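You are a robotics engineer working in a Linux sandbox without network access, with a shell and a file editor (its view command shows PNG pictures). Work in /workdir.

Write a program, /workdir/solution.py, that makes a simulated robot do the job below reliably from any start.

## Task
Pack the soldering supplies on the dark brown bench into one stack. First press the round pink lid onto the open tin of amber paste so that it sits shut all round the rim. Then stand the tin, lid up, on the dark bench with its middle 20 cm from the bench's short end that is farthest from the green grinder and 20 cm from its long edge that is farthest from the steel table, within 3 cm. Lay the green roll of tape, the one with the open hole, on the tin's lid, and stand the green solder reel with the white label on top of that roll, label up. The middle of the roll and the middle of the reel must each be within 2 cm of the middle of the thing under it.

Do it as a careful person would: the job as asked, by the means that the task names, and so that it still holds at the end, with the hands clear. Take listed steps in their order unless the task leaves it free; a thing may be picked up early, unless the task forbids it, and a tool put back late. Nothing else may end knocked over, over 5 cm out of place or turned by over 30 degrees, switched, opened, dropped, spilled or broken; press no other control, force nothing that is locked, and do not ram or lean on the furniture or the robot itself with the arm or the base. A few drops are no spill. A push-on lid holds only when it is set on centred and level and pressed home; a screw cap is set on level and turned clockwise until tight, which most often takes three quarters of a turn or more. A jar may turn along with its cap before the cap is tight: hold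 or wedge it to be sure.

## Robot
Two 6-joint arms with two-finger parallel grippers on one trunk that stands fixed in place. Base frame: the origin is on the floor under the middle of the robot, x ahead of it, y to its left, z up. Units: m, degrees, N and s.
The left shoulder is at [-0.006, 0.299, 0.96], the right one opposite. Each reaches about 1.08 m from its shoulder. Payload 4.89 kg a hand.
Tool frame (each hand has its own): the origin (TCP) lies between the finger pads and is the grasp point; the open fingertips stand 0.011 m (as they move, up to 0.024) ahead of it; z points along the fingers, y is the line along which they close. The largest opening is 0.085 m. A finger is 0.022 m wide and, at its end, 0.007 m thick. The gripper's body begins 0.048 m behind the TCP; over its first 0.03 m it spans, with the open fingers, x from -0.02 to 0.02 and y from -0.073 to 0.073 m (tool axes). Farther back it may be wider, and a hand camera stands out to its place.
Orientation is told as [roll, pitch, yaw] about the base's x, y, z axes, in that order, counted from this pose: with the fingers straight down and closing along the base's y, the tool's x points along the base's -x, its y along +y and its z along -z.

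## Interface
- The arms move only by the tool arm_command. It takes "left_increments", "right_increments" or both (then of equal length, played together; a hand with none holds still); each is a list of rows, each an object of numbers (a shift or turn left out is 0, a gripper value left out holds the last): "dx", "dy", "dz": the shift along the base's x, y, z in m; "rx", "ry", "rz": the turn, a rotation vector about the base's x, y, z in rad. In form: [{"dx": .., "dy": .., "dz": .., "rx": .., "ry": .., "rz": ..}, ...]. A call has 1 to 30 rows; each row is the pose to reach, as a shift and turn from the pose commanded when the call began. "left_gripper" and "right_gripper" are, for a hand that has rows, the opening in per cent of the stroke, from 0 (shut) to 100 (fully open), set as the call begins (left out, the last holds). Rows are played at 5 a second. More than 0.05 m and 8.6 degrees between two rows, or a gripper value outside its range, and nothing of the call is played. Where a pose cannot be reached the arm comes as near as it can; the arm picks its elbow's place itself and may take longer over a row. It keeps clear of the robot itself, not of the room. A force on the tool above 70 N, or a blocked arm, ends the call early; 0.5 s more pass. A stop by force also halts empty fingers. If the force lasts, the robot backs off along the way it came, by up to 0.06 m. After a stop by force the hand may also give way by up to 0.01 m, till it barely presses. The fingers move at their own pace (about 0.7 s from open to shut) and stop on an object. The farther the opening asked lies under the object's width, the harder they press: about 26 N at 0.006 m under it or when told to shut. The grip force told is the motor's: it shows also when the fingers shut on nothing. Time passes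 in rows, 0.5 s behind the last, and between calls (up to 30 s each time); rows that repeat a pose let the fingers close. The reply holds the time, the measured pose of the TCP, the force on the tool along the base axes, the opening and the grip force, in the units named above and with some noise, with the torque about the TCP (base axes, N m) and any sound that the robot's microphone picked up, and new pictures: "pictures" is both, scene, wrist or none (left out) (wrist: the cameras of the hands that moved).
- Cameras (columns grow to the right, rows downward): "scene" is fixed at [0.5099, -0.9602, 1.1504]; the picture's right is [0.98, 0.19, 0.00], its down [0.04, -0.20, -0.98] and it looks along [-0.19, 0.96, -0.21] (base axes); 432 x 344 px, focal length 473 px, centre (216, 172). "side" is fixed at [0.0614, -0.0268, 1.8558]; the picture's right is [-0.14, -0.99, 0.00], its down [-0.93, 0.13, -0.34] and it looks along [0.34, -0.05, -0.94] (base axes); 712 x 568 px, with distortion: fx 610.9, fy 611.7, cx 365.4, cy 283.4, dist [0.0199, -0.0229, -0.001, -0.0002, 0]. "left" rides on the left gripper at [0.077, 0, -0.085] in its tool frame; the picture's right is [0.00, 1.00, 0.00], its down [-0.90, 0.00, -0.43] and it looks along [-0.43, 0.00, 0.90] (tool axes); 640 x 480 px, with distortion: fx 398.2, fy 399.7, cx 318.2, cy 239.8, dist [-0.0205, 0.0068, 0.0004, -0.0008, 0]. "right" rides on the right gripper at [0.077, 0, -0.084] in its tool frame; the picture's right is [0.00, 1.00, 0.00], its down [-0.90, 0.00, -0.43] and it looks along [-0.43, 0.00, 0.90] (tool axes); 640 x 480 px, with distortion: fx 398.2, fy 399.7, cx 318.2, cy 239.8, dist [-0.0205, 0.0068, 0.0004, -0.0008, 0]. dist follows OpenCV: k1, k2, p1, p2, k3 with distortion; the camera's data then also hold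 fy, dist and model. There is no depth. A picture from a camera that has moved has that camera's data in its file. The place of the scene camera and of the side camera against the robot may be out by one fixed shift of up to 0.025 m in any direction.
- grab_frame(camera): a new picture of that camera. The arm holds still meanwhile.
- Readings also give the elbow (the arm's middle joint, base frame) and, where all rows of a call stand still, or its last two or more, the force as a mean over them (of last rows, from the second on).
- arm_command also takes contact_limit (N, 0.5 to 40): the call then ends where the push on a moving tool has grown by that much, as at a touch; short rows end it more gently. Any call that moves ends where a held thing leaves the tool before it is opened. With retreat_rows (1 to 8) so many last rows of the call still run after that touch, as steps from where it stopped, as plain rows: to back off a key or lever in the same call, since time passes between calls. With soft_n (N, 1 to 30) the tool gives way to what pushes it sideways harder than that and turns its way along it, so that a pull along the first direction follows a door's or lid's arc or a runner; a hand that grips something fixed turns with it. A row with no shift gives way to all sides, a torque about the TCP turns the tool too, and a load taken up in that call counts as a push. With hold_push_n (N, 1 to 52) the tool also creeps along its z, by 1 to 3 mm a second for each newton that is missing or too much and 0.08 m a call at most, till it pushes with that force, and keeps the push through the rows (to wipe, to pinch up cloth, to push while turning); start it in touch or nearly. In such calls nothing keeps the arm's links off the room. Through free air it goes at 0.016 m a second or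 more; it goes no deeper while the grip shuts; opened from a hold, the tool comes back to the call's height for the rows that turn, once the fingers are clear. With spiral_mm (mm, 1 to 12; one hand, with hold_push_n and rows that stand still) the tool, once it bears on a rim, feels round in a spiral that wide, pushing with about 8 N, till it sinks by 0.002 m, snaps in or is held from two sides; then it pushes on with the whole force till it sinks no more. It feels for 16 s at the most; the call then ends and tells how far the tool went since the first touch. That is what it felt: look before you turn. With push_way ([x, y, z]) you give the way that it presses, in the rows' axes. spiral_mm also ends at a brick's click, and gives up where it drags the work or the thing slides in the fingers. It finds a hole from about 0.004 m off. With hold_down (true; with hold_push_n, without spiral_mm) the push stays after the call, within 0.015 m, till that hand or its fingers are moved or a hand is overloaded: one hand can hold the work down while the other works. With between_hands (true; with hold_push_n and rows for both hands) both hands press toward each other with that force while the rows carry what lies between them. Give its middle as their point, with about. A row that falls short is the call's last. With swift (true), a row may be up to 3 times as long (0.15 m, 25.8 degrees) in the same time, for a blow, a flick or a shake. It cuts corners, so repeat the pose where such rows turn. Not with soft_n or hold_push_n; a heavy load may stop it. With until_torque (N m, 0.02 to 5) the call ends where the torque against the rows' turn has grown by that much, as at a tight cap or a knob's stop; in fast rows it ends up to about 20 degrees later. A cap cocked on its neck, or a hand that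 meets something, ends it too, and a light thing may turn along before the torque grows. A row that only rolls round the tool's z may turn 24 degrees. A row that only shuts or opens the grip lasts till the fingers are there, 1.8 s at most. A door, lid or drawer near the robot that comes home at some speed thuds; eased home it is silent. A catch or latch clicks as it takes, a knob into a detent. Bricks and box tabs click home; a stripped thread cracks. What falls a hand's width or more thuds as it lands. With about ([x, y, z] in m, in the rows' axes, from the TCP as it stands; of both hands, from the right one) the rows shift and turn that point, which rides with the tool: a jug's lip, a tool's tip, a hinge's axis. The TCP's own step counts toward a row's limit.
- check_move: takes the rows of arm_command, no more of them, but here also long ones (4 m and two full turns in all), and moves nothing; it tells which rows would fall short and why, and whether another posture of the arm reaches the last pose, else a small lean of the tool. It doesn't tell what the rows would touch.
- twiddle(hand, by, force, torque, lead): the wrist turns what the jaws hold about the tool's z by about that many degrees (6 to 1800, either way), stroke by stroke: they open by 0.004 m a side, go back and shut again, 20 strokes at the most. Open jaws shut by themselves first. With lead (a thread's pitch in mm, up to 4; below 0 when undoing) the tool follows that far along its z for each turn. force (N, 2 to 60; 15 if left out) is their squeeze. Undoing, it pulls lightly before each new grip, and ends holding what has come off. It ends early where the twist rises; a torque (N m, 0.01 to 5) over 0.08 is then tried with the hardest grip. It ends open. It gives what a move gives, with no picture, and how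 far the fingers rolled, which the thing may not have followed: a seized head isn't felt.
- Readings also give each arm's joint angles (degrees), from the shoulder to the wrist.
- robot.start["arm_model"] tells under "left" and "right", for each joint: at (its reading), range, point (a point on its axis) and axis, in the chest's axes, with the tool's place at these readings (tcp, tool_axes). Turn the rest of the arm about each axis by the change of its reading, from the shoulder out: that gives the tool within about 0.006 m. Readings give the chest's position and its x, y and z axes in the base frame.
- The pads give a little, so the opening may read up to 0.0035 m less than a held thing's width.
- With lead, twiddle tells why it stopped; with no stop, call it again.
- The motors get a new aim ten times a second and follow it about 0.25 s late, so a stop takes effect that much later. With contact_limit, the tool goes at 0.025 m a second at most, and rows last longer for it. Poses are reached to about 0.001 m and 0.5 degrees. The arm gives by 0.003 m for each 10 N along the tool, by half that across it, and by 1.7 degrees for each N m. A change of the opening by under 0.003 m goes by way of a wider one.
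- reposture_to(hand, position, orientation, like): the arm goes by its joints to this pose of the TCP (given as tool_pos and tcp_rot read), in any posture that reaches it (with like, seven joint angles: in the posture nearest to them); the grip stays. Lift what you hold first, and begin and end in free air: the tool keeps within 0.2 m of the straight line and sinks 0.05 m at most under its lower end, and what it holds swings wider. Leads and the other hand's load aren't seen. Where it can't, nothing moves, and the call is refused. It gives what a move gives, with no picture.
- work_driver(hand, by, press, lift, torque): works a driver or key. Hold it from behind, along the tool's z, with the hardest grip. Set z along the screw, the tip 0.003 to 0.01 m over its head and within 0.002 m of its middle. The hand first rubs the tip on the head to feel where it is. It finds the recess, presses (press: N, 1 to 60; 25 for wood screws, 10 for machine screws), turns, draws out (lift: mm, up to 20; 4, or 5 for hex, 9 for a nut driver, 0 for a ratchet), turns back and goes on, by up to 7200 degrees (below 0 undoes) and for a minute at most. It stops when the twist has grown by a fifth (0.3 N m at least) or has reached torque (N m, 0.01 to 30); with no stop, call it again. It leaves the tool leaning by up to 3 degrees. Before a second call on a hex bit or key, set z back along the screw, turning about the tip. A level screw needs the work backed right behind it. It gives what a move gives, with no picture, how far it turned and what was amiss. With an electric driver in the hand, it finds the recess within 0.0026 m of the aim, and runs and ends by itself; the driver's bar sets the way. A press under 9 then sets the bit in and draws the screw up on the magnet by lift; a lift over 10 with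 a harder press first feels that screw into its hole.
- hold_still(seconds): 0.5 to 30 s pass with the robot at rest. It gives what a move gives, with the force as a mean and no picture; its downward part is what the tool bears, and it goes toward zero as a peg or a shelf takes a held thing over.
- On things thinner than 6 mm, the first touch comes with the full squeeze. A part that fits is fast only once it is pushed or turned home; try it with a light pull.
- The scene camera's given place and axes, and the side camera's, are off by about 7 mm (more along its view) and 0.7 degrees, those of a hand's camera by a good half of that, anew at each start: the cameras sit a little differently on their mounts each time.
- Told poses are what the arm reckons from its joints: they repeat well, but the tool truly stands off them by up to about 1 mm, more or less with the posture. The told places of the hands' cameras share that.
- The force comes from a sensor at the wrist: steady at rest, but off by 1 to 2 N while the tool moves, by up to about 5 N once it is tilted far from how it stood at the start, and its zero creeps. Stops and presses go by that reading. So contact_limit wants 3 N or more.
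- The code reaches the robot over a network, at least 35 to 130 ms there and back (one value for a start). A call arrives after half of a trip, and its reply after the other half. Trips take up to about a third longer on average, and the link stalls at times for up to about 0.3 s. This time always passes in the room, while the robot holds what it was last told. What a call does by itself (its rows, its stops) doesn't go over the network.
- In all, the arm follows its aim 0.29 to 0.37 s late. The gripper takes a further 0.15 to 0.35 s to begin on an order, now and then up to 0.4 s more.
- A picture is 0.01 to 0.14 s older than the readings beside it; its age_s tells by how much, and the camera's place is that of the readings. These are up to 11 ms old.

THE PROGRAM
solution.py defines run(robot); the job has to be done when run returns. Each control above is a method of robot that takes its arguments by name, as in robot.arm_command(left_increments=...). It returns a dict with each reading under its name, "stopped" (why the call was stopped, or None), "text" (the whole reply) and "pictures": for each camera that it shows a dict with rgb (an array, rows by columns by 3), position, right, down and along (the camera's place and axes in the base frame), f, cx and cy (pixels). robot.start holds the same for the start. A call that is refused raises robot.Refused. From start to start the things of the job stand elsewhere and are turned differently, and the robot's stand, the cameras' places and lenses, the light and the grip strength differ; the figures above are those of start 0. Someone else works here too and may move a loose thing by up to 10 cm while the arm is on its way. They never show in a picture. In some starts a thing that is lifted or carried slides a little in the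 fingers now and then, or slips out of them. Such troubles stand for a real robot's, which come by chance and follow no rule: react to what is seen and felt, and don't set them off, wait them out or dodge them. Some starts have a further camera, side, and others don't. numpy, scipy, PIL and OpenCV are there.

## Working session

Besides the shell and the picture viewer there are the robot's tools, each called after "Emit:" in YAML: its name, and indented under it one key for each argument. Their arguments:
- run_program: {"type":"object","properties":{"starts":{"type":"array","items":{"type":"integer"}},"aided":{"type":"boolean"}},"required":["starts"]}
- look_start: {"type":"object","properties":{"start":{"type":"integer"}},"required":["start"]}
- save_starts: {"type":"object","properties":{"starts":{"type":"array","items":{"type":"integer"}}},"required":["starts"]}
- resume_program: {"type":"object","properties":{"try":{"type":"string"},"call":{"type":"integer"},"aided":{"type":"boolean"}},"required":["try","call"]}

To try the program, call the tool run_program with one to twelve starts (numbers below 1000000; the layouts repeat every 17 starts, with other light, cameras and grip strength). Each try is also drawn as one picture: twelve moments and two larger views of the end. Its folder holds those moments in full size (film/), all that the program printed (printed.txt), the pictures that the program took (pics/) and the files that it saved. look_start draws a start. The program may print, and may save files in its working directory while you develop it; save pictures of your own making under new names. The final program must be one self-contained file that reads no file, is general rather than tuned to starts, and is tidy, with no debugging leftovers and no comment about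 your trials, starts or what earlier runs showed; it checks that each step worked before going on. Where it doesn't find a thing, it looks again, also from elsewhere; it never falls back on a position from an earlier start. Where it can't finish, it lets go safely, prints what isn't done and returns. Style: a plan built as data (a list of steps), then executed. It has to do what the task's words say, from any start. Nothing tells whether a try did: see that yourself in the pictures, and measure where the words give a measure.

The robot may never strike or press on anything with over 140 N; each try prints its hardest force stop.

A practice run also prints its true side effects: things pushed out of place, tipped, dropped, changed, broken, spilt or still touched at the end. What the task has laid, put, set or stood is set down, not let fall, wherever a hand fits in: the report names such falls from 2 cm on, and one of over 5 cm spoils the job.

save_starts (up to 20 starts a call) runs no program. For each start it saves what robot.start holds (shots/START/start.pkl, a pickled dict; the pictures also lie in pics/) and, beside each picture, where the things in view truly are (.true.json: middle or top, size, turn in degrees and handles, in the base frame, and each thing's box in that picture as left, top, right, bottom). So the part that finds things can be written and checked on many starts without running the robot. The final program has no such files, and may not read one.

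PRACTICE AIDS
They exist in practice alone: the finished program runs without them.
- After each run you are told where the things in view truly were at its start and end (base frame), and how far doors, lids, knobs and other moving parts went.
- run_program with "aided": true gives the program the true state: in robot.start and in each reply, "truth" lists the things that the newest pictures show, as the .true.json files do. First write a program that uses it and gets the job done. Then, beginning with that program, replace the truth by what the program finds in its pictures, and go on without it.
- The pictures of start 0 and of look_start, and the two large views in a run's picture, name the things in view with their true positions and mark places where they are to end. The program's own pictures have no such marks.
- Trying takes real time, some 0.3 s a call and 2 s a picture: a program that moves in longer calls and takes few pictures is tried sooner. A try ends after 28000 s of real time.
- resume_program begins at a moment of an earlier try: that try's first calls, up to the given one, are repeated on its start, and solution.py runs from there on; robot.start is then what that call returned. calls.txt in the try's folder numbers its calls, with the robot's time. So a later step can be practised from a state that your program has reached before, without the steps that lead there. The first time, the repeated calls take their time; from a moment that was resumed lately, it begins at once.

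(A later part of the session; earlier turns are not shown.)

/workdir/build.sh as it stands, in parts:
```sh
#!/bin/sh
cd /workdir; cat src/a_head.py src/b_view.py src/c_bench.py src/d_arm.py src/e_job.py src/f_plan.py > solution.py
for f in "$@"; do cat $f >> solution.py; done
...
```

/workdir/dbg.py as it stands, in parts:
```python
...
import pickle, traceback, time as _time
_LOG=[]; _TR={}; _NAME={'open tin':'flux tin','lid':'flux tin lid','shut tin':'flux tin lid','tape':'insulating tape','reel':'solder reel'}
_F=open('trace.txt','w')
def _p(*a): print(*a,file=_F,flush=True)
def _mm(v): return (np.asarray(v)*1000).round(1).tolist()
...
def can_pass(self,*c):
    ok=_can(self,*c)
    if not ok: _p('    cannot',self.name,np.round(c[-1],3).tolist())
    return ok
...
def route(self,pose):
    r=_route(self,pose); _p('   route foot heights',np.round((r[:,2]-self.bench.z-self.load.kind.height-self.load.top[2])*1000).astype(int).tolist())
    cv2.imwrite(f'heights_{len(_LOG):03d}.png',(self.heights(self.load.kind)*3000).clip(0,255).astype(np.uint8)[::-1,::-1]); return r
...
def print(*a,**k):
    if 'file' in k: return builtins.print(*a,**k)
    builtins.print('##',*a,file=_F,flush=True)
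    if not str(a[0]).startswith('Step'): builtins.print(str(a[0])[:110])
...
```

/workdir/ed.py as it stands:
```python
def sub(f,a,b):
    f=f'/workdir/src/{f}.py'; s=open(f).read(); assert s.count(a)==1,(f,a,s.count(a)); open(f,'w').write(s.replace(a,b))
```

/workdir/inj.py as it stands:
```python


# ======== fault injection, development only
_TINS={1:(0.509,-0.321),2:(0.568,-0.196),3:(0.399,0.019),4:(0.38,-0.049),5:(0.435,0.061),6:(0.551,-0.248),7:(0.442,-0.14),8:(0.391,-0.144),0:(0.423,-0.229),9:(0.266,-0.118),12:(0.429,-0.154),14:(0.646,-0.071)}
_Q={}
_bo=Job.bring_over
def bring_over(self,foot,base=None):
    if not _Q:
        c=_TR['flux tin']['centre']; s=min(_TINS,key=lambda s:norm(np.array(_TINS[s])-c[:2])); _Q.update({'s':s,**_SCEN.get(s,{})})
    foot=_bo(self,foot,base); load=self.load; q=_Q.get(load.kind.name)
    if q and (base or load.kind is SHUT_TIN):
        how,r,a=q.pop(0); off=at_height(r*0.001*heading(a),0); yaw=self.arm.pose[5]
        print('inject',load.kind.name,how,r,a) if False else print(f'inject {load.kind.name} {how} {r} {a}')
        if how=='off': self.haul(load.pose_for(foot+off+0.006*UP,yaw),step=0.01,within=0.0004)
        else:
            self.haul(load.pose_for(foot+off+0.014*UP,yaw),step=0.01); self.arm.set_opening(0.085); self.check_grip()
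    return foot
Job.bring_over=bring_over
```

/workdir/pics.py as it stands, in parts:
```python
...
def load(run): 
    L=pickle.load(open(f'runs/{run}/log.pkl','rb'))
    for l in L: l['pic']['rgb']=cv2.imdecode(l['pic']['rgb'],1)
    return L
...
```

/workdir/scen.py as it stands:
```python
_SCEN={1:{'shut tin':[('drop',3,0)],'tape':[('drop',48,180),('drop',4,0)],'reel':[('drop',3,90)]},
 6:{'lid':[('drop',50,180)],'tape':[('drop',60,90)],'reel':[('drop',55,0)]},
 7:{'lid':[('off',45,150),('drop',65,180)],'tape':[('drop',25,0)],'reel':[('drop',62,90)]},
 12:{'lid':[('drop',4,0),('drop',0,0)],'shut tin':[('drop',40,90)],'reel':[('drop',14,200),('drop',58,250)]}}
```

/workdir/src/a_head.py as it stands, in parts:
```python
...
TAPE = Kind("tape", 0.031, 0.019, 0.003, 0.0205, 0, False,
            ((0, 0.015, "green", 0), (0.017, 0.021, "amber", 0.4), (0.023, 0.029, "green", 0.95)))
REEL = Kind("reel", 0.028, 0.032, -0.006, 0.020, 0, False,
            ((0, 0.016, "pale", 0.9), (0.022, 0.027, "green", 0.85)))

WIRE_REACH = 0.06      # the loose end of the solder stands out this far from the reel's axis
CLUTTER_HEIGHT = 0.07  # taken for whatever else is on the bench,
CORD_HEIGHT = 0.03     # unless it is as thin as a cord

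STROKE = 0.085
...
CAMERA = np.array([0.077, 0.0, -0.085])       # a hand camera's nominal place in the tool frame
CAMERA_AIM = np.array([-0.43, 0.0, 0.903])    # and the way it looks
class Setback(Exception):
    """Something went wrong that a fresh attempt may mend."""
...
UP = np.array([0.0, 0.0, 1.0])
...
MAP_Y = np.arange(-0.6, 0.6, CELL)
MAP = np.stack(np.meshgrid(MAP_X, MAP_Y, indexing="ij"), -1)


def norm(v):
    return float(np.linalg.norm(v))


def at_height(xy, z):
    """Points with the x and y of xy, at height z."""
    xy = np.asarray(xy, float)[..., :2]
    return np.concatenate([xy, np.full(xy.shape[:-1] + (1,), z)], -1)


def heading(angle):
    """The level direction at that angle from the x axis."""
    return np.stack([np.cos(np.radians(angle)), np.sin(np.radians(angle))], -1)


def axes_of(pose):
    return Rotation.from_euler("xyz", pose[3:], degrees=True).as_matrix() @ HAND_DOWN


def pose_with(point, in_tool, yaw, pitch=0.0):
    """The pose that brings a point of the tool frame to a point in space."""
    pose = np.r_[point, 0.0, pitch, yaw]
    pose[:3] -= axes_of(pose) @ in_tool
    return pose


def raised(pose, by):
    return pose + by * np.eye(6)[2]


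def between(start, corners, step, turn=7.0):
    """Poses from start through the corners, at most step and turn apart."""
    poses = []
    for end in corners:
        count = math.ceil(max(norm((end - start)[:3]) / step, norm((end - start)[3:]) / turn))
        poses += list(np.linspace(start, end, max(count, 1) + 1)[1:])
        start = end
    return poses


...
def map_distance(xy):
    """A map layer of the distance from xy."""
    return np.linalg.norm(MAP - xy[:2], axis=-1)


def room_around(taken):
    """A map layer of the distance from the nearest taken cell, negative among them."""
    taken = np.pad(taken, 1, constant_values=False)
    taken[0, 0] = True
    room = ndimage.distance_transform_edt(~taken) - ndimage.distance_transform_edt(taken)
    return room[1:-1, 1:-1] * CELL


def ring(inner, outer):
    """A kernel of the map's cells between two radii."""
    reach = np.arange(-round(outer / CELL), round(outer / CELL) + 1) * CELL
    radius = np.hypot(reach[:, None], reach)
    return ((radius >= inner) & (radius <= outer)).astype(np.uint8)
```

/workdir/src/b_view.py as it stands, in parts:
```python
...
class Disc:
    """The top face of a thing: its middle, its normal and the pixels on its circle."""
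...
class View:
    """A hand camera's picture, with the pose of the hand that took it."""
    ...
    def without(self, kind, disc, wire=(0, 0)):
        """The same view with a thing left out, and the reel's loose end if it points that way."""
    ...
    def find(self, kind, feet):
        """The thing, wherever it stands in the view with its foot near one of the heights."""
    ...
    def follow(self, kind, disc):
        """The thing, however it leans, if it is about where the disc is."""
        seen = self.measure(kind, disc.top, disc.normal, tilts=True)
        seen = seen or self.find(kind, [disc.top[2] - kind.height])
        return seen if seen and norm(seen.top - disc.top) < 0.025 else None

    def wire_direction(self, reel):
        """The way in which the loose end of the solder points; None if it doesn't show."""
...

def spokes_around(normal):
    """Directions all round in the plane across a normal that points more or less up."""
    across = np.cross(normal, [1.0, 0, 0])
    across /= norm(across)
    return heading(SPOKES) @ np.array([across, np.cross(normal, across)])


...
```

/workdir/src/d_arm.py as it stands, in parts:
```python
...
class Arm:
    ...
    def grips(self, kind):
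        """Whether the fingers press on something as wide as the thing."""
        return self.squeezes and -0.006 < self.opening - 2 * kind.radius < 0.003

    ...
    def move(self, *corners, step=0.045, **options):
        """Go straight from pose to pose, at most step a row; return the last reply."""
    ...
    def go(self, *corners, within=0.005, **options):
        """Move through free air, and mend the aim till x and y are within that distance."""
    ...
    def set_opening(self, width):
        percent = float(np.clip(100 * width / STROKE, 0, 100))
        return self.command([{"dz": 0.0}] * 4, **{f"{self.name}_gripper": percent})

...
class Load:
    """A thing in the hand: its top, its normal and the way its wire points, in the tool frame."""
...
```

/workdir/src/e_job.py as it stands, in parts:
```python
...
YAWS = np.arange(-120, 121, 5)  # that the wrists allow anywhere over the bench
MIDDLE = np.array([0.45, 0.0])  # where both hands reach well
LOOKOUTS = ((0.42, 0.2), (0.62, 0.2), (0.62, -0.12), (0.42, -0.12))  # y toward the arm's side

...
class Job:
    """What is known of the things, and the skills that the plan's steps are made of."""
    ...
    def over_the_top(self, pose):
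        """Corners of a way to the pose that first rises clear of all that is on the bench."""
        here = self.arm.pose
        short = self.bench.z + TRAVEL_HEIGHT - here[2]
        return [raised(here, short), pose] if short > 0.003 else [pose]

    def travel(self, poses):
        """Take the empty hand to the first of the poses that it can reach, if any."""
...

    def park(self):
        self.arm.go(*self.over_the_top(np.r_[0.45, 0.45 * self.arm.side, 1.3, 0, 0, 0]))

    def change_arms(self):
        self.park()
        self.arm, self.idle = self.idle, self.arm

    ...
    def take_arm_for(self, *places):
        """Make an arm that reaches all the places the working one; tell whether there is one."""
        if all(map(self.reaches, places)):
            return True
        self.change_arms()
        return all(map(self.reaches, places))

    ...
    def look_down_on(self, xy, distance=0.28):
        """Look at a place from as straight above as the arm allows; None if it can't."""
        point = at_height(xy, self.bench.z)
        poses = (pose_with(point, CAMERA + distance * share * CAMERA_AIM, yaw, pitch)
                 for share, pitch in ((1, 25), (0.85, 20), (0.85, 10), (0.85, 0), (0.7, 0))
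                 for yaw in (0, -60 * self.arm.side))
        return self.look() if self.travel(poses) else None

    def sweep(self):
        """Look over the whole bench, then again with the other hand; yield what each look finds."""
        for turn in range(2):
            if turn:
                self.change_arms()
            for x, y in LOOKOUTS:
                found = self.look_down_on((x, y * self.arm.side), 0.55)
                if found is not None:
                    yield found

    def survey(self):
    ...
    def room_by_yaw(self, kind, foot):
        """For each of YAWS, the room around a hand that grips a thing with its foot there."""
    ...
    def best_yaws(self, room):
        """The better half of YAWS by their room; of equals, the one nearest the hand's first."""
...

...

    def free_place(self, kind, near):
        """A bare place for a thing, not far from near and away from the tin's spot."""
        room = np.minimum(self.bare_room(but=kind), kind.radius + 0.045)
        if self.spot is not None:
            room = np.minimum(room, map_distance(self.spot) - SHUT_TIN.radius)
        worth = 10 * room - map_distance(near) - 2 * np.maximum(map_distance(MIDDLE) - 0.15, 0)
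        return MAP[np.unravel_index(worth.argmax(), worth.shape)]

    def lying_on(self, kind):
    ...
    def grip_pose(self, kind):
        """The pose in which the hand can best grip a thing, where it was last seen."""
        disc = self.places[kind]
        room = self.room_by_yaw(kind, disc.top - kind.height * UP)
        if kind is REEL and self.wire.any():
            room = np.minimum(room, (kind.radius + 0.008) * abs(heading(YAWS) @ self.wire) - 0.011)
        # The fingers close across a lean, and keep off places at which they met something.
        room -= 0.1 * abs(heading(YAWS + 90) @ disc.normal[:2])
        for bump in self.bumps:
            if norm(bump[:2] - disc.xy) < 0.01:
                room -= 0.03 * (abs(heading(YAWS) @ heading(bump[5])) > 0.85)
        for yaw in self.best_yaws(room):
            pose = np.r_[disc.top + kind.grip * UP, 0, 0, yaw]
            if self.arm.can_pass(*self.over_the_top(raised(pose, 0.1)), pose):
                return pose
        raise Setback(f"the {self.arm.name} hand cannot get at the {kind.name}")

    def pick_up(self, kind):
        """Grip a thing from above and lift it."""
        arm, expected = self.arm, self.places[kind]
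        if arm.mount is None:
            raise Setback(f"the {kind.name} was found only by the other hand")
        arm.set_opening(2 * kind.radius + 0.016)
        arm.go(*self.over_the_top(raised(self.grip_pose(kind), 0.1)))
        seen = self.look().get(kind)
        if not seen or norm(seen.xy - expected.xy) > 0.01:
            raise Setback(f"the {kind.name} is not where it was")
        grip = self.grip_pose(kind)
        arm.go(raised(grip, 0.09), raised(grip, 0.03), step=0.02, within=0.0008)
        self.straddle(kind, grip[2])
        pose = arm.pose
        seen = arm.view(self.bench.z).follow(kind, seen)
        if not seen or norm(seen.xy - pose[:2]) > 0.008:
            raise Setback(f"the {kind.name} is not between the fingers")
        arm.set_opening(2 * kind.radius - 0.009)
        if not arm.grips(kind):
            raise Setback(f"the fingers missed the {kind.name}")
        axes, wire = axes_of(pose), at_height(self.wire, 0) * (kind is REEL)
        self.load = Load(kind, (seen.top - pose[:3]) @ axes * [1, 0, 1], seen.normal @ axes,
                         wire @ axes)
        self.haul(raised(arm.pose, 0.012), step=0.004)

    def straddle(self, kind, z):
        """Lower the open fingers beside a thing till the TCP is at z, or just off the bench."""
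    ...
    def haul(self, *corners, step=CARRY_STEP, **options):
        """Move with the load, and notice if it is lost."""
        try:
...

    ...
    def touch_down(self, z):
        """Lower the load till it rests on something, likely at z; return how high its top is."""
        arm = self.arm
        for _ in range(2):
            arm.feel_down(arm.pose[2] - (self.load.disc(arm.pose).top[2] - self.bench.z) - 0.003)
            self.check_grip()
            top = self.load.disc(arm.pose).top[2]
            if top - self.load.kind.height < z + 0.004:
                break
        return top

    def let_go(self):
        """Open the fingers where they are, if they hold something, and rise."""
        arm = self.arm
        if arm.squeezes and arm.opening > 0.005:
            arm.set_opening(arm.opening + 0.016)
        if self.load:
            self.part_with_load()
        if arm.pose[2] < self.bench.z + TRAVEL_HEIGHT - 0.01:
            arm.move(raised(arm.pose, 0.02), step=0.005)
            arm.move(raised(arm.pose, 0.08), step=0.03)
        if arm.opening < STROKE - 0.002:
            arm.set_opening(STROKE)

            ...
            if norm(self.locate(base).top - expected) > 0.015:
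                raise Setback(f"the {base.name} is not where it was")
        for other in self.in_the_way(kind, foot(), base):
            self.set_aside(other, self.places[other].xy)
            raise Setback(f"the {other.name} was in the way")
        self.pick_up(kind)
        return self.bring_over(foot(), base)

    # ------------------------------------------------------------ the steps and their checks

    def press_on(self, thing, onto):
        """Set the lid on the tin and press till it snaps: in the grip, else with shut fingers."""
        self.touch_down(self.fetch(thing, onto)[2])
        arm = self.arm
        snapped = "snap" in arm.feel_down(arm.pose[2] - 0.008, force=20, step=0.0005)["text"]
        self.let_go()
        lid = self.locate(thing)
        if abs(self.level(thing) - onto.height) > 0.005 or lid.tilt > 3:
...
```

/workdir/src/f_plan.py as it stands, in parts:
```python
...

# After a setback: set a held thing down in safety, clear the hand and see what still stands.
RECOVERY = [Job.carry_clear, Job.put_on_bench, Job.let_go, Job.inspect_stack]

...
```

Emit:
run_program:
  starts: [102,103,104,105,106,107,108,109,110,111,112,113]

```text
start 102: the program ran to its end; ended at 254 s after 198 calls; force stops 0; side effects: none; picture: runs/018_start102/film.png
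truly, at the start (base frame, m): flux tin middle [0.423, -0.229, 0.85], turned 147.0 degrees; side bench top [0.4, -0.02, 0.84], turned 90.0 degrees; insulating tape middle [0.262, -0.266, 0.849], turned 57.0 degrees; flux tin lid middle [0.3, -0.03, 0.842], turned 90.0 degrees; solder reel middle [0.443, 0.195, 0.856], turned 90.0 degrees; tape measure middle [0.3, 0.15, 0.873], turned 90.0 degrees; power supply cord middle [0.587, 0.227, 0.852]; power supply plug middle [0.67, -0.15, 0.88], turned -180.0 degrees
truly, at the end (base frame, m): flux tin middle [0.4, -0.15, 0.85], turned 77.0 degrees; side bench top [0.4, -0.02, 0.84], turned 90.0 degrees; insulating tape middle [0.4, -0.149, 0.873], turned -64.0 degrees; flux tin lid middle [0.4, -0.15, 0.862], turned 110.0 degrees; solder reel middle [0.392, -0.159, 0.899], turned -125.0 degrees
Step: press the lid onto the tin
Step: stand the tin on its spot
Step: lay the tape on the lid
Step: stand the reel on the tape
The stack is done.

start 103: the program ran to its end; ended at 239 s after 201 calls; force stops 0; side effects: none; picture: runs/018_start103/film.png
truly, at the start (base frame, m): flux tin middle [0.509, -0.321, 0.85], turned 73.0 degrees; side bench top [0.4, -0.07, 0.84], turned 90.0 degrees; insulating tape middle [0.382, -0.323, 0.849], turned 175.0 degrees; flux tin lid middle [0.3, -0.105, 0.842], turned 90.0 degrees; solder reel middle [0.468, 0.129, 0.856], turned 90.0 degrees; tape measure middle [0.3, 0.075, 0.873], turned 90.0 degrees; power supply cord middle [0.587, 0.177, 0.852]; power supply plug middle [0.67, -0.2, 0.88], turned -180.0 degrees
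truly, at the end (base frame, m): flux tin middle [0.399, -0.199, 0.85], turned 38.0 degrees; side bench top [0.4, -0.07, 0.84], turned 90.0 degrees; insulating tape middle [0.399, -0.199, 0.873], turned 90.0 degrees; flux tin lid middle [0.399, -0.199, 0.862], turned 144.0 degrees; solder reel middle [0.391, -0.208, 0.899], turned -130.0 degrees
Step: press the lid onto the tin
Step: stand the tin on its spot
Step: lay the tape on the lid
Step: stand the reel on the tape
The stack is done.

start 104: the program ran to its end; ended at 364 s after 288 calls; force stops 0; side effects: none; picture: runs/018_start104/film.png
truly, at the start (base frame, m): flux tin middle [0.568, -0.196, 0.85], turned -144.0 degrees; side bench top [0.45, -0.02, 0.84], turned 90.0 degrees; insulating tape middle [0.349, -0.071, 0.849], turned 166.0 degrees; flux tin lid middle [0.35, 0.037, 0.842], turned 90.0 degrees; solder reel middle [0.426, 0.092, 0.856], turned 90.0 degrees; power supply cord middle [0.637, 0.227, 0.852]; tape measure middle [0.35, 0.217, 0.873], turned 90.0 degrees; power supply plug middle [0.72, -0.15, 0.88], turned -180.0 degrees; soldering station plug middle [0.86, -0.15, 0.88], turned 180.0 degrees
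truly, at the end (base frame, m): flux tin middle [0.451, -0.149, 0.85], turned -154.0 degrees; side bench top [0.45, -0.02, 0.84], turned 90.0 degrees; insulating tape middle [0.451, -0.149, 0.873], turned 9.0 degrees; flux tin lid middle [0.451, -0.149, 0.862], turned -170.0 degrees; solder reel middle [0.448, -0.161, 0.899], turned -105.0 degrees
Step: press the lid onto the tin
Step: stand the tin on its spot
Step: lay the tape on the lid
Setback: the right arm was stopped: stopped in row 2 (right hand): the force on the tool changed by as much as was asked; the commanded pose now lies on the row's line, as far along as the tool got
Step: lay the tape on the lid
Setback: the fingers met something on the way down to the tape
Step: lay the tape on the lid
Setback: the tape slipped out of the fingers
Step: lay the tape on the lid
Step: stand the reel on the tape
The stack is done.

start 105: the program ran to its end; ended at 278 s after 225 calls; force stops 0; side effects: none; picture: runs/018_start105/film.png
truly, at the start (base frame, m): flux tin middle [0.399, 0.019, 0.85], turned 96.0 degrees; side bench top [0.4, -0.02, 0.84], turned 90.0 degrees; insulating tape middle [0.255, -0.031, 0.849], turned -14.0 degrees; flux tin lid middle [0.3, 0.087, 0.842], turned 90.0 degrees; solder reel middle [0.448, 0.208, 0.856], turned 90.0 degrees; power supply cord middle [0.587, 0.227, 0.852]; power supply plug middle [0.67, -0.15, 0.88], turned -180.0 degrees; tape measure middle [0.3, 0.267, 0.873], turned 90.0 degrees; soldering station plug middle [0.81, -0.15, 0.88], turned 180.0 degrees; soldering station cord middle [0.802, 0.378, 0.854]
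truly, at the end (base frame, m): flux tin middle [0.401, -0.15, 0.85], turned 171.0 degrees; side bench top [0.4, -0.02, 0.84], turned 90.0 degrees; insulating tape middle [0.401, -0.15, 0.873], turned 106.0 degrees; flux tin lid middle [0.401, -0.15, 0.862], turned -100.0 degrees; solder reel middle [0.389, -0.154, 0.899], turned -157.0 degrees
Step: press the lid onto the tin
Step: stand the tin on its spot
Step: lay the tape on the lid
Step: stand the reel on the tape
Setback: the reel is not between the fingers
Step: stand the reel on the tape
The stack is done.

start 106: the program ran to its end; ended at 291 s after 243 calls; force stops 0; side effects: none; picture: runs/018_start106/film.png
truly, at the start (base frame, m): flux tin middle [0.38, -0.049, 0.85], turned 113.0 degrees; side bench top [0.4, -0.02, 0.84], turned 90.0 degrees; insulating tape middle [0.238, -0.185, 0.849], turned 157.0 degrees; flux tin lid middle [0.3, 0.095, 0.842], turned 90.0 degrees; solder reel middle [0.231, 0.196, 0.856], turned 90.0 degrees; power supply cord middle [0.587, 0.227, 0.852]; power supply plug middle [0.67, -0.15, 0.88], turned -180.0 degrees; tape measure middle [0.3, 0.275, 0.873], turned 90.0 degrees; soldering station plug middle [0.81, -0.15, 0.88], turned -180.0 degrees; soldering station cord middle [0.802, 0.378, 0.854]
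truly, at the end (base frame, m): flux tin middle [0.4, -0.149, 0.85], turned -153.0 degrees; side bench top [0.4, -0.02, 0.84], turned 90.0 degrees; insulating tape middle [0.4, -0.15, 0.873], turned -85.0 degrees; flux tin lid middle [0.4, -0.149, 0.862], turned -75.0 degrees; solder reel middle [0.399, -0.163, 0.899], turned -91.0 degrees
Step: press the lid onto the tin
Step: stand the tin on its spot
Step: lay the tape on the lid
Setback: the tape is not between the fingers
Step: lay the tape on the lid
Step: stand the reel on the tape
The stack is done.

start 107: the program ran to its end; ended at 251 s after 203 calls; force stops 0; side effects: none; picture: runs/018_start107/film.png
truly, at the start (base frame, m): flux tin middle [0.435, 0.061, 0.85], turned 172.0 degrees; side bench top [0.4, -0.02, 0.84], turned 90.0 degrees; insulating tape middle [0.322, -0.048, 0.849], turned 77.0 degrees; flux tin lid middle [0.264, 0.13, 0.842], turned 90.0 degrees; solder reel middle [0.332, 0.08, 0.856], turned 90.0 degrees; soldering station cord middle [0.802, 0.378, 0.854]; power supply plug middle [0.67, -0.15, 0.88], turned -180.0 degrees; power supply cord middle [0.587, 0.227, 0.852]; soldering station plug middle [0.81, -0.15, 0.88], turned 180.0 degrees; white pen cup top [0.982, 0.462, 0.854], turned 90.0 degrees; clear sign lead middle [0.684, 0.671, 0.853]; power supply middle [0.534, 0.685, 0.872], turned 90.0 degrees; tape measure middle [0.264, 0.31, 0.873], turned 90.0 degrees
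truly, at the end (base frame, m): flux tin middle [0.401, -0.15, 0.85], turned -123.0 degrees; side bench top [0.4, -0.02, 0.84], turned 90.0 degrees; insulating tape middle [0.4, -0.151, 0.873], turned -169.0 degrees; flux tin lid middle [0.4, -0.15, 0.862], turned -80.0 degrees; solder reel middle [0.399, -0.163, 0.899], turned -95.0 degrees
Step: press the lid onto the tin
Step: stand the tin on its spot
Step: lay the tape on the lid
Step: stand the reel on the tape
The stack is done.

start 108: the program ran to its end; ended at 244 s after 201 calls; force stops 0; side effects: none; picture: runs/018_start108/film.png
truly, at the start (base frame, m): flux tin middle [0.551, -0.248, 0.85], turned 1.0 degrees; side bench top [0.45, -0.07, 0.84], turned 90.0 degrees; insulating tape middle [0.356, -0.276, 0.849], turned 14.0 degrees; flux tin lid middle [0.35, -0.091, 0.842], turned 90.0 degrees; solder reel middle [0.494, 0.071, 0.856], turned 90.0 degrees; power supply cord middle [0.637, 0.177, 0.852]; tape measure middle [0.35, 0.089, 0.873], turned 90.0 degrees; power supply plug middle [0.72, -0.2, 0.88], turned -180.0 degrees; soldering station plug middle [0.86, -0.2, 0.88], turned -180.0 degrees
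truly, at the end (base frame, m): flux tin middle [0.45, -0.198, 0.85], turned -20.0 degrees; side bench top [0.45, -0.07, 0.84], turned 90.0 degrees; insulating tape middle [0.45, -0.197, 0.873], turned -106.0 degrees; flux tin lid middle [0.45, -0.198, 0.862], turned 159.0 degrees; solder reel middle [0.443, -0.207, 0.899], turned -125.0 degrees
Step: press the lid onto the tin
Step: stand the tin on its spot
Step: lay the tape on the lid
Step: stand the reel on the tape
The stack is done.

start 109: the program ran to its end; ended at 218 s after 196 calls; force stops 0; side effects: none; picture: runs/018_start109/film.png
truly, at the start (base frame, m): flux tin middle [0.442, -0.14, 0.85], turned 46.0 degrees; side bench top [0.4, -0.02, 0.84], turned 90.0 degrees; insulating tape middle [0.453, -0.261, 0.849], turned 145.0 degrees; flux tin lid middle [0.3, 0.012, 0.842], turned 90.0 degrees; solder reel middle [0.307, -0.084, 0.856], turned 90.0 degrees; tape measure middle [0.3, 0.192, 0.873], turned 90.0 degrees; power supply cord middle [0.587, 0.227, 0.852]; power supply plug middle [0.67, -0.15, 0.88], turned -180.0 degrees
truly, at the end (base frame, m): flux tin middle [0.4, -0.15, 0.85], turned 45.0 degrees; side bench top [0.4, -0.02, 0.84], turned 90.0 degrees; insulating tape middle [0.4, -0.15, 0.873], turned 91.0 degrees; flux tin lid middle [0.4, -0.15, 0.862], turned -131.0 degrees; solder reel middle [0.407, -0.14, 0.899], turned 50.0 degrees
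Step: press the lid onto the tin
Step: stand the tin on its spot
Step: lay the tape on the lid
Step: stand the reel on the tape
The stack is done.

start 110: the program ran to its end; ended at 638 s after 633 calls; force stops 0; side effects: solder reel tipped; picture: runs/018_start110/film.png
truly, at the start (base frame, m): flux tin middle [0.391, -0.144, 0.85], turned 9.0 degrees; side bench top [0.4, -0.07, 0.84], turned 90.0 degrees; insulating tape middle [0.292, -0.22, 0.849], turned -31.0 degrees; flux tin lid middle [0.3, -0.071, 0.842], turned 90.0 degrees; solder reel middle [0.448, 0.031, 0.856], turned 90.0 degrees; tape measure middle [0.3, 0.109, 0.873], turned 90.0 degrees; power supply cord middle [0.587, 0.177, 0.852]; power supply plug middle [0.67, -0.2, 0.88], turned -180.0 degrees; soldering station plug middle [0.81, -0.2, 0.88], turned 180.0 degrees
truly, at the end (base frame, m): flux tin middle [0.398, -0.2, 0.85], turned 99.0 degrees; side bench top [0.4, -0.07, 0.84], turned 90.0 degrees; insulating tape middle [0.398, -0.2, 0.873], turned -155.0 degrees; flux tin lid middle [0.398, -0.2, 0.862], turned -65.0 degrees; solder reel middle [0.446, -0.075, 0.855], turned 77.0 degrees
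Step: press the lid onto the tin
Step: stand the tin on its spot
Step: lay the tape on the lid
Step: stand the reel on the tape
Setback: the reel slipped out of the fingers
Step: stand the reel on the tape
Setback: the reel slipped out of the fingers
Step: stand the reel on the tape
Setback: the reel is nowhere to be seen
Step: lay the tape on the lid
Step: stand the reel on the tape
Setback: the reel is nowhere to be seen
Step: stand the reel on the tape
Setback: the reel is nowhere to be seen
Step: stand the reel on the tape
Setback: the reel is nowhere to be seen
Step: stand the reel on the tape
Setback: the reel is nowhere to be seen
Step: stand the reel on the tape
Setback: the reel is nowhere to be seen
Step: stand the reel on the tape
Setback: the reel is nowhere to be seen
Step: stand the reel on the tape
Setback: the reel is nowhere to be seen
Not done: stand the reel on the tape

start 111: the program ran to its end; ended at 224 s after 198 calls; force stops 0; side effects: none; picture: runs/018_start111/film.png
truly, at the start (base frame, m): flux tin middle [0.266, -0.118, 0.85], turned 62.0 degrees; side bench top [0.4, -0.02, 0.84], turned 90.0 degrees; insulating tape middle [0.473, -0.261, 0.849], turned 140.0 degrees; flux tin lid middle [0.3, -0.004, 0.842], turned 90.0 degrees; solder reel middle [0.368, 0.222, 0.856], turned 90.0 degrees; power supply cord middle [0.587, 0.227, 0.852]; power supply plug middle [0.67, -0.15, 0.88], turned -180.0 degrees; tape measure middle [0.3, 0.176, 0.873], turned 90.0 degrees; soldering station plug middle [0.81, -0.15, 0.88], turned 180.0 degrees
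truly, at the end (base frame, m): flux tin middle [0.404, -0.149, 0.85], turned -178.0 degrees; side bench top [0.4, -0.02, 0.84], turned 90.0 degrees; insulating tape middle [0.404, -0.149, 0.873], turned 95.0 degrees; flux tin lid middle [0.404, -0.149, 0.862], turned -95.0 degrees; solder reel middle [0.398, -0.138, 0.899], turned 122.0 degrees
Step: press the lid onto the tin
Step: stand the tin on its spot
Step: lay the tape on the lid
Step: stand the reel on the tape
The stack is done.

start 112: the program ran to its end; ended at 268 s after 222 calls; force stops 0; side effects: none; picture: runs/018_start112/film.png
truly, at the start (base frame, m): flux tin middle [0.343, 0.027, 0.85], turned 34.0 degrees; side bench top [0.4, 0.03, 0.84], turned 90.0 degrees; insulating tape middle [0.337, -0.204, 0.849], turned 173.0 degrees; flux tin lid middle [0.3, 0.146, 0.842], turned 90.0 degrees; solder reel middle [0.374, 0.289, 0.856], turned 90.0 degrees; power supply plug middle [0.67, -0.1, 0.88], turned -180.0 degrees; soldering station plug middle [0.81, -0.1, 0.88], turned 180.0 degrees; power supply cord middle [0.587, 0.277, 0.852]; tape measure middle [0.3, 0.326, 0.873], turned 90.0 degrees; grinder plug middle [0.95, -0.1, 0.88], turned -180.0 degrees; soldering station cord middle [0.802, 0.428, 0.854]
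truly, at the end (base frame, m): flux tin middle [0.399, -0.1, 0.85], turned 134.0 degrees; side bench top [0.4, 0.03, 0.84], turned 90.0 degrees; insulating tape middle [0.399, -0.1, 0.873], turned 49.0 degrees; flux tin lid middle [0.399, -0.1, 0.862], turned -70.0 degrees; solder reel middle [0.391, -0.11, 0.899], turned -131.0 degrees
Step: press the lid onto the tin
Step: stand the tin on its spot
Step: lay the tape on the lid
Setback: the tape is not between the fingers
Step: lay the tape on the lid
Step: stand the reel on the tape
The stack is done.

start 113: the program ran to its end; ended at 248 s after 195 calls; force stops 0; side effects: none; picture: runs/018_start113/film.png
truly, at the start (base frame, m): flux tin middle [0.402, -0.325, 0.85], turned -38.0 degrees; side bench top [0.4, -0.07, 0.84], turned 90.0 degrees; insulating tape middle [0.24, -0.167, 0.849], turned -88.0 degrees; flux tin lid middle [0.3, -0.006, 0.842], turned 90.0 degrees; solder reel middle [0.464, 0.091, 0.856], turned 90.0 degrees; power supply cord middle [0.587, 0.177, 0.852]; tape measure middle [0.3, 0.174, 0.873], turned 90.0 degrees; power supply plug middle [0.67, -0.2, 0.88], turned -180.0 degrees; soldering station cord middle [0.802, 0.328, 0.854]; soldering station plug middle [0.81, -0.2, 0.88], turned -180.0 degrees
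truly, at the end (base frame, m): flux tin middle [0.401, -0.198, 0.85], turned -118.0 degrees; side bench top [0.4, -0.07, 0.84], turned 90.0 degrees; insulating tape middle [0.401, -0.199, 0.873], turned 32.0 degrees; flux tin lid middle [0.401, -0.198, 0.862], turned 35.0 degrees; solder reel middle [0.393, -0.209, 0.899], turned -125.0 degrees
Step: press the lid onto the tin
Step: stand the tin on its spot
Step: lay the tape on the lid
Step: stand the reel on the tape
The stack is done.
```

View /workdir/runs/018_start110/film.png

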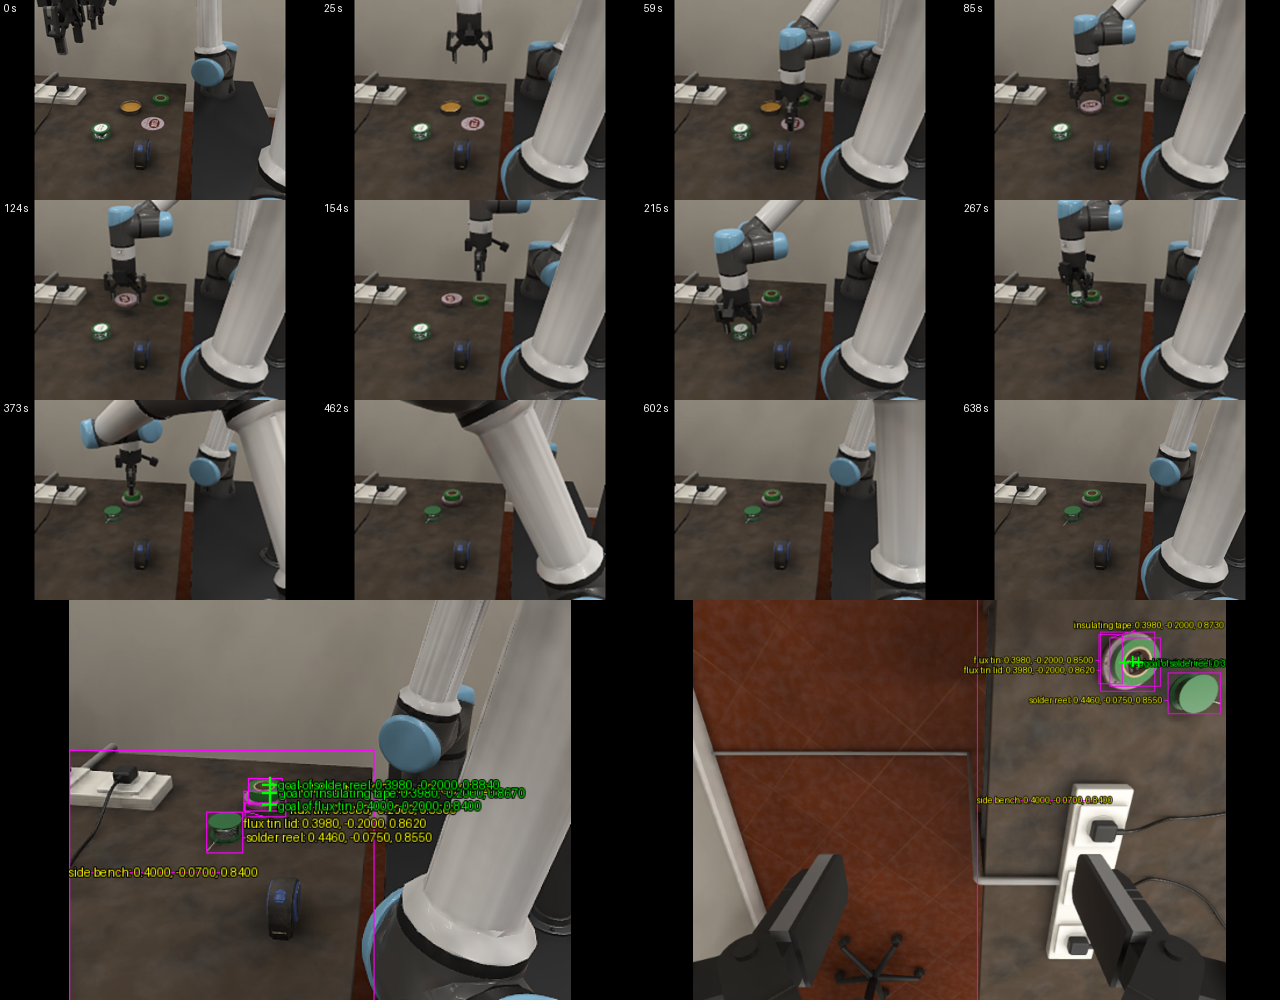

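```bash
cd /workdir; ls runs/018_start110 runs/018_start110/pics | head -30 | tr '\n' ' '; ls runs/018_start110/pics | wc -l; ls runs/018_start110/pics | tail -4; sed -n 160,260p runs/018_start110/calls.txt | grep -v check_move | tr '\n' ';'; cp solution.py old/solution_v2_clean.py
```

```text
runs/018_start110: calls.txt film film.png pics printed.txt solution.py  runs/018_start110/pics: 000_left.json 000_left.png 000_right.json 000_right.png 000_scene.json 000_scene.png 000_side.json 000_side.png 005_right.json 005_right.png 010_right.json 010_right.png 018_right.json 018_right.png 023_right.json 023_right.png 031_right.json 031_right.png 034_right.json 034_right.png 038_right.json 264
678_right.json
678_right.png
681_right.json
681_right.png
160 192.6 s arm_command;161 192.8 s grab_frame;167 196.5 s arm_command;168 196.6 s grab_frame;170 199.8 s arm_command;171 199.9 s grab_frame;172 203.8 s arm_command;174 207.6 s arm_command;175 207.7 s grab_frame;177 210.8 s arm_command;178 212.8 s arm_command;179 215.1 s arm_command;180 215.4 s grab_frame;181 218.1 s arm_command;182 219.7 s arm_command;185 224.8 s arm_command;186 226.5 s arm_command;187 227.9 s arm_command;188 230.1 s arm_command;190 232.4 s arm_command;191 232.5 s grab_frame;197 236.1 s arm_command;198 236.2 s grab_frame;200 238.8 s arm_command;201 238.9 s grab_frame;202 242.2 s arm_command;204 244.9 s arm_command;205 245.0 s grab_frame;207 249.2 s arm_command;208 251.3 s arm_command;209 253.7 s arm_command;210 253.9 s grab_frame;211 256.1 s arm_command;212 258.4 s arm_command;215 265.6 s arm_command;216 265.7 s grab_frame;218 270.6 s arm_command;219 272.4 s arm_command;220 273.8 s arm_command;221 275.9 s arm_command;223 278.9 s arm_command;224 279.0 s grab_frame;226 282.5 s arm_command;227 282.6 s grab_frame;231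 285.8 s arm_command;232 285.9 s grab_frame;238 290.2 s arm_command;239 290.3 s grab_frame;243 293.7 s arm_command;244 293.8 s grab_frame;245 298.3 s arm_command;247 300.4 s arm_command;248 300.5 s grab_frame;252 304.1 s arm_command;253 304.3 s grab_frame;259 309.1 s arm_command;260 309.2 s grab_frame;
```

```bash
cd /workdir && rm -rf old/src_v3 && cp -r src old/src_v3 && python - <<'E'
from ed import sub
sub('a_head','''            ((0, 0.016, "pale", 0.9), (0.022, 0.027, "green", 0.85)))
''','''            ((0, 0.016, "pale", 0.9), (0.022, 0.027, "green", 0.85)))

# A reel that fell over is gripped across its upper flange, or else across its two faces.
UPTURNED_REEL = replace(REEL, name="upturned reel", grip=-0.002)
LYING_REEL = replace(REEL, name="lying reel", radius=0.016, height=0.056, grip=-0.014)
''')
sub('b_view','''

def spokes_around(normal):''','''
    def green_patch(self, z):
        """The greenest place at height z: its middle, its least width and that width's angle."""
        colours, seen = self.colours(at_height(MAP, z))
        green = colours["green"] & seen & (map_distance(MIDDLE) < 0.45)
        mass = cv2.filter2D(green.astype(np.float32), -1, ring(0, 0.035).astype(np.float32))
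        if mass.max() < 40:
            return None
        points = MAP[green & (map_distance(map_peak(mass)) < 0.05)]
        middle, size, angle = cv2.minAreaRect(points.astype(np.float32))
        return np.array(middle), min(size), angle + 90 * np.argmin(size)


def spokes_around(normal):''')
sub('a_head','''def room_around(taken):''','''def map_peak(layer):
    """The point at which a map layer is highest."""
    return MAP[np.unravel_index(layer.argmax(), layer.shape)]


def room_around(taken):''')
sub('a_head','''indexing="ij"), -1)
''','''indexing="ij"), -1)
MIDDLE = np.array([0.45, 0.0])  # where both hands reach well
''')
sub('a_head','''def between(start''','''def backed_off(pose, by):
    """The pose drawn back along the fingers."""
    return pose - by * np.r_[axes_of(pose)[:, 2], 0, 0, 0]


def between(start''')
sub('e_job','''MIDDLE = np.array([0.45, 0.0])  # where both hands reach well
''','')
sub('e_job','''    def free_place(self, kind, near):''','''    def free_place(self, kind, near, margin=0.045):''')
sub('e_job','''kind.radius + 0.045)
        if self.spot''','''kind.radius + margin)
        if self.spot''')
sub('e_job','''        worth = 10 * room - map_distance(near) - 2 * np.maximum(map_distance(MIDDLE) - 0.15, 0)
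        return MAP[np.unravel_index(worth.argmax(), worth.shape)]
''','''        stretch = np.maximum(map_distance(MIDDLE) - 0.15, 0)
        return map_peak(10 * room - map_distance(near) - 2 * stretch)
''')
sub('e_job','''they hold something, and rise."""''','''they hold something, and draw back."""''')
sub('e_job','''            arm.move(raised(arm.pose, 0.02), step=0.005)
            arm.move(raised(arm.pose, 0.08), step=0.03)''','''            arm.move(backed_off(arm.pose, 0.02), step=0.005)
            arm.move(backed_off(arm.pose, 0.08), step=0.03)''')
sub('e_job','''        for turn in range(2):
            if turn:
                self.change_arms()
            for x, y in LOOKOUTS:
                found = self.look_down_on((x, y * self.arm.side), 0.55)
                if found is not None:
                    yield found
''','''        for _ in range(2):
            for x, y in LOOKOUTS:
                found = self.look_down_on((x, y * self.arm.side), 0.55)
                if found is not None:
                    yield found
            self.change_arms()
''')
sub('e_job','''        arm.set_opening(2 * kind.radius - 0.009)
        if not arm.grips(kind):
            raise Setback(f"the fingers missed the {kind.name}")
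        axes, wire = axes_of(pose), at_height(self.wire, 0) * (kind is REEL)
        self.load = Load(kind, (seen.top - pose[:3]) @ axes * [1, 0, 1], seen.normal @ axes,
                         wire @ axes)
        self.haul(raised(arm.pose, 0.012), step=0.004)
''','''        self.take_hold(kind, seen)

    def take_hold(self, kind, disc):
        """Close the fingers on the thing between them, and lift it a little."""
        arm, pose = self.arm, self.arm.pose
        arm.set_opening(2 * kind.radius - 0.009)
        if not arm.grips(kind):
            raise Setback(f"the fingers missed the {kind.name}")
        axes, wire = axes_of(pose), at_height(self.wire, 0) * (kind is REEL)
        self.load = Load(kind, (disc.top - pose[:3]) @ axes * [1, 0, 1], disc.normal @ axes,
                         wire @ axes)
        self.haul(raised(arm.pose, 0.012), step=0.004)
''')
sub('e_job','''        pose = arm.pose
        seen = arm.view(self.bench.z).follow(kind, seen)
        if not seen or norm(seen.xy - pose[:2]) > 0.008:''','''        seen = arm.view(self.bench.z).follow(kind, seen)
        if not seen or norm(seen.xy - arm.pose[:2]) > 0.008:''')
sub('e_job','''    # ------------------------------------------------------------ the steps and their checks
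''','''    # ------------------------------------------------------------ a reel that fell over

    def right_reel(self):
        """If the reel is missed because it fell over, give it a turn toward standing."""
        def patch():
            view = self.view.without(replace(TAPE, radius=0.035), self.places[TAPE])
            return view.green_patch(self.bench.z + 0.035)

        if self.places[REEL] or not self.places[TAPE]:
            return
        rough = next(filter(None, (patch() for _ in self.sweep())), None)
        if self.places[REEL] or not rough or not self.take_arm_for(rough[0]):
            return
        self.look_down_on(rough[0])
        if self.places[REEL] or not patch():
            return
        xy, width, axis = patch()
        if width > 0.046:
            # From its head it goes onto its side, with the loose end upward.
            foot = at_height(xy, self.bench.z)
            wire = self.view.wire_direction(Disc(foot + 0.006 * UP, UP))
            self.places[REEL] = Disc(foot + REEL.height * UP, UP)
            self.wire = np.zeros(2) if wire is None else wire
            room = self.room_by_yaw(REEL, foot) + 0.03 * heading(YAWS) @ self.wire
            self.turn_over(UPTURNED_REEL, xy, self.best_yaws(room), 40, (0, -35))
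        else:
            # From its side it is leant so far that it sinks onto its foot.
            yaw = axis % 180 - 90
            label_side = self.label_direction(xy, axis) @ heading(yaw + 90)
            self.turn_over(LYING_REEL, xy, [yaw], 0, (45 * round(label_side), 0))

    def label_direction(self, xy, axis):
        """The way in which the label of the lying reel faces, from a slanting look at one end."""
        yaw = (axis + 90) % 180 - 90
        face = at_height(xy - heading(yaw) * REEL.height / 2, self.bench.z + 0.038)
        if not self.travel([pose_with(face, CAMERA + 0.22 * CAMERA_AIM, yaw, -10)]):
            raise Setback("the hand cannot get a view of the reel's end")
        points = face + np.linspace(-0.01, 0.01)[:, None] * at_height(heading(yaw + 90), 0)
        colours, _ = self.arm.view(self.bench.z).colours(points[None])
        return heading(yaw) if colours["green"].mean() > 0.7 else -heading(yaw)

    def turn_over(self, kind, xy, yaws, pitch, end_lean):
        """Grip the reel with that pitch, and set it down on the bare bench with another lean."""
        arm, disc = self.arm, Disc(at_height(xy, self.bench.z + kind.height), UP)
        grip = self.first_in_reach(np.r_[disc.top + kind.grip * UP, 0, pitch, yaw] for yaw in yaws)
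        place = at_height(self.free_place(REEL, xy, margin=0.1), grip[2] + 0.03)
        end = self.first_in_reach(np.r_[place, end_lean, yaw]
                                  for yaw in self.best_yaws(-abs(YAWS - grip[5])))
        arm.set_opening(2 * kind.radius + 0.022)
        arm.go(*self.over_the_top(raised(grip, 0.1)), raised(grip, 0.06))
        try:
            self.straddle(kind, grip[2])
            self.places[REEL] = None
            self.take_hold(kind, disc)
            self.haul(*self.route(np.r_[place, grip[3:5], end[5]]), end)
            self.touch_down(self.bench.z + kind.height)
        finally:
            self.let_go()
            self.places[REEL] = self.places.pop(kind, None)

    # ------------------------------------------------------------ the steps and their checks
''')
sub('e_job','''        for yaw in self.best_yaws(room):
            pose = np.r_[disc.top + kind.grip * UP, 0, 0, yaw]
            if self.arm.can_pass(*self.over_the_top(raised(pose, 0.1)), pose):
                return pose
        raise Setback(f"the {self.arm.name} hand cannot get at the {kind.name}")
''','''        return self.first_in_reach(np.r_[disc.top + kind.grip * UP, 0, 0, yaw]
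                                   for yaw in self.best_yaws(room))
''')
sub('e_job','''    def park(self):''','''    def first_in_reach(self, poses):
        """The first of the poses to which the hand can come down from above."""
        for pose in poses:
            if self.arm.can_pass(*self.over_the_top(raised(pose, 0.1)), pose):
                return pose
        raise Setback(f"the {self.arm.name} hand cannot get there")

    def park(self):''')
sub('f_plan','''# After a setback: set a held thing down in safety, clear the hand and see what still stands.
RECOVERY = [Job.carry_clear, Job.put_on_bench, Job.let_go, Job.inspect_stack]''','''# After a setback: set a held thing down in safety, clear the hand, and see to what has fallen.
RECOVERY = [Job.carry_clear, Job.put_on_bench, Job.let_go, Job.inspect_stack, Job.right_reel]''')
E
cat >> dbg.py <<'E'
_gp=View.green_patch
def green_patch(self,z):
    r=_gp(self,z); _p('   patch',r and (_mm(r[0]),_mm(r[1]),round(float(r[2]))),_TR.get('solder reel',{}).get('centre')); return r
View.green_patch=green_patch
_to=Job.turn_over
def turn_over(self,kind,xy,yaws,pitch,end):
    print('turn over '+kind.name); _p('  ',_mm(xy),list(yaws[:3]),pitch,end,self.wire); _to(self,kind,xy,yaws,pitch,end)
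Job.turn_over=turn_over
E
sed -i "s/'reel':'solder reel'}/'reel':'solder reel','upturned reel':'solder reel','lying reel':'solder reel'}/" dbg.py
cat > t13.py <<'E'
import sys,json,glob,pics,numpy as np
exec(open('src/a_head.py').read()+open('src/b_view.py').read())
def show(tag,v):
    t=v.find(TAPE,[0.864]); w=v.without(replace(TAPE,radius=0.035),t) if t else v
    p=w.green_patch(0.875); print(tag,v.pos.round(2),bool(t),p and (p[0].round(3),round(p[1],3),round(float(p[2]))))
for run,idx in (('014_start3',range(42,50)),('017_start6',range(60,72))):
    L=pics.load(run)
    for i in idx:
        l=L[i]; show(f"{run}:{i} {l['truth']['solder reel']['centre']}",View(l['pic'],l['pose'],l['opening'],l['z'],l['mount']))
E
./build.sh dbg.py inj.py scen.py; python t13.py
```

```text
014_start3:42 [0.471, -0.153, 0.884] [ 0.44 -0.15  1.11] True (array([ 0.472, -0.154]), 0.036, 180)
014_start3:43 [0.471, -0.153, 0.884] [ 0.44 -0.15  1.25] True (array([ 0.47 , -0.154]), 0.036, 180)
014_start3:44 [0.471, -0.153, 0.884] [ 0.42 -0.2   1.38] True (array([ 0.47 , -0.154]), 0.036, 180)
014_start3:45 [0.471, -0.153, 0.884] [ 0.58 -0.2   1.29] True (array([ 0.469, -0.155]), 0.042, 180)
014_start3:46 [0.471, -0.153, 0.884] [0.5  0.12 1.28] True (array([ 0.469, -0.152]), 0.034, 180)
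014_start3:47 [0.471, -0.153, 0.884] [0.38 0.12 1.29] True (array([ 0.471, -0.151]), 0.041, 4)
014_start3:48 [0.471, -0.153, 0.884] [0.42 0.2  1.39] True (array([ 0.474, -0.153]), 0.036, 180)
014_start3:49 [0.471, -0.153, 0.884] [0.58 0.2  1.3 ] False (array([ 0.407, -0.125]), 0.026, 90)
017_start6:60 [0.536, -0.244, 0.862] [ 0.57 -0.2   1.31] True (array([ 0.531, -0.23 ]), 0.036, 8)
017_start6:61 [0.536, -0.244, 0.862] [0.49 0.12 1.29] False (array([ 0.454, -0.181]), 0.031, 78)
017_start6:62 [0.536, -0.244, 0.862] [0.37 0.12 1.31] True (array([ 0.533, -0.218]), 0.044, 90)
017_start6:63 [0.536, -0.244, 0.862] [0.41 0.2  1.39] True (array([ 0.53 , -0.206]), 0.016, 90)
017_start6:64 [0.536, -0.244, 0.862] [0.58 0.2  1.3 ] False None
017_start6:65 [0.536, -0.244, 0.862] [ 0.49 -0.12  1.29] True (array([ 0.532, -0.231]), 0.035, 9)
017_start6:66 [0.536, -0.244, 0.862] [ 0.38 -0.12  1.3 ] True (array([ 0.531, -0.219]), 0.037, 94)
017_start6:67 [0.536, -0.244, 0.862] [ 0.45 -0.2   1.12] True (array([ 0.534, -0.227]), 0.049, 9)
017_start6:68 [0.536, -0.244, 0.862] [0.41 0.2  1.39] True (array([ 0.52 , -0.207]), 0.012, 180)
017_start6:69 [0.536, -0.244, 0.862] [0.58 0.2  1.3 ] False None
017_start6:70 [0.536, -0.244, 0.862] [ 0.49 -0.12  1.29] True (array([ 0.532, -0.231]), 0.035, 10)
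017_start6:71 [0.536, -0.244, 0.862] [ 0.38 -0.12  1.3 ] True (array([ 0.531, -0.222]), 0.045, 99)
```

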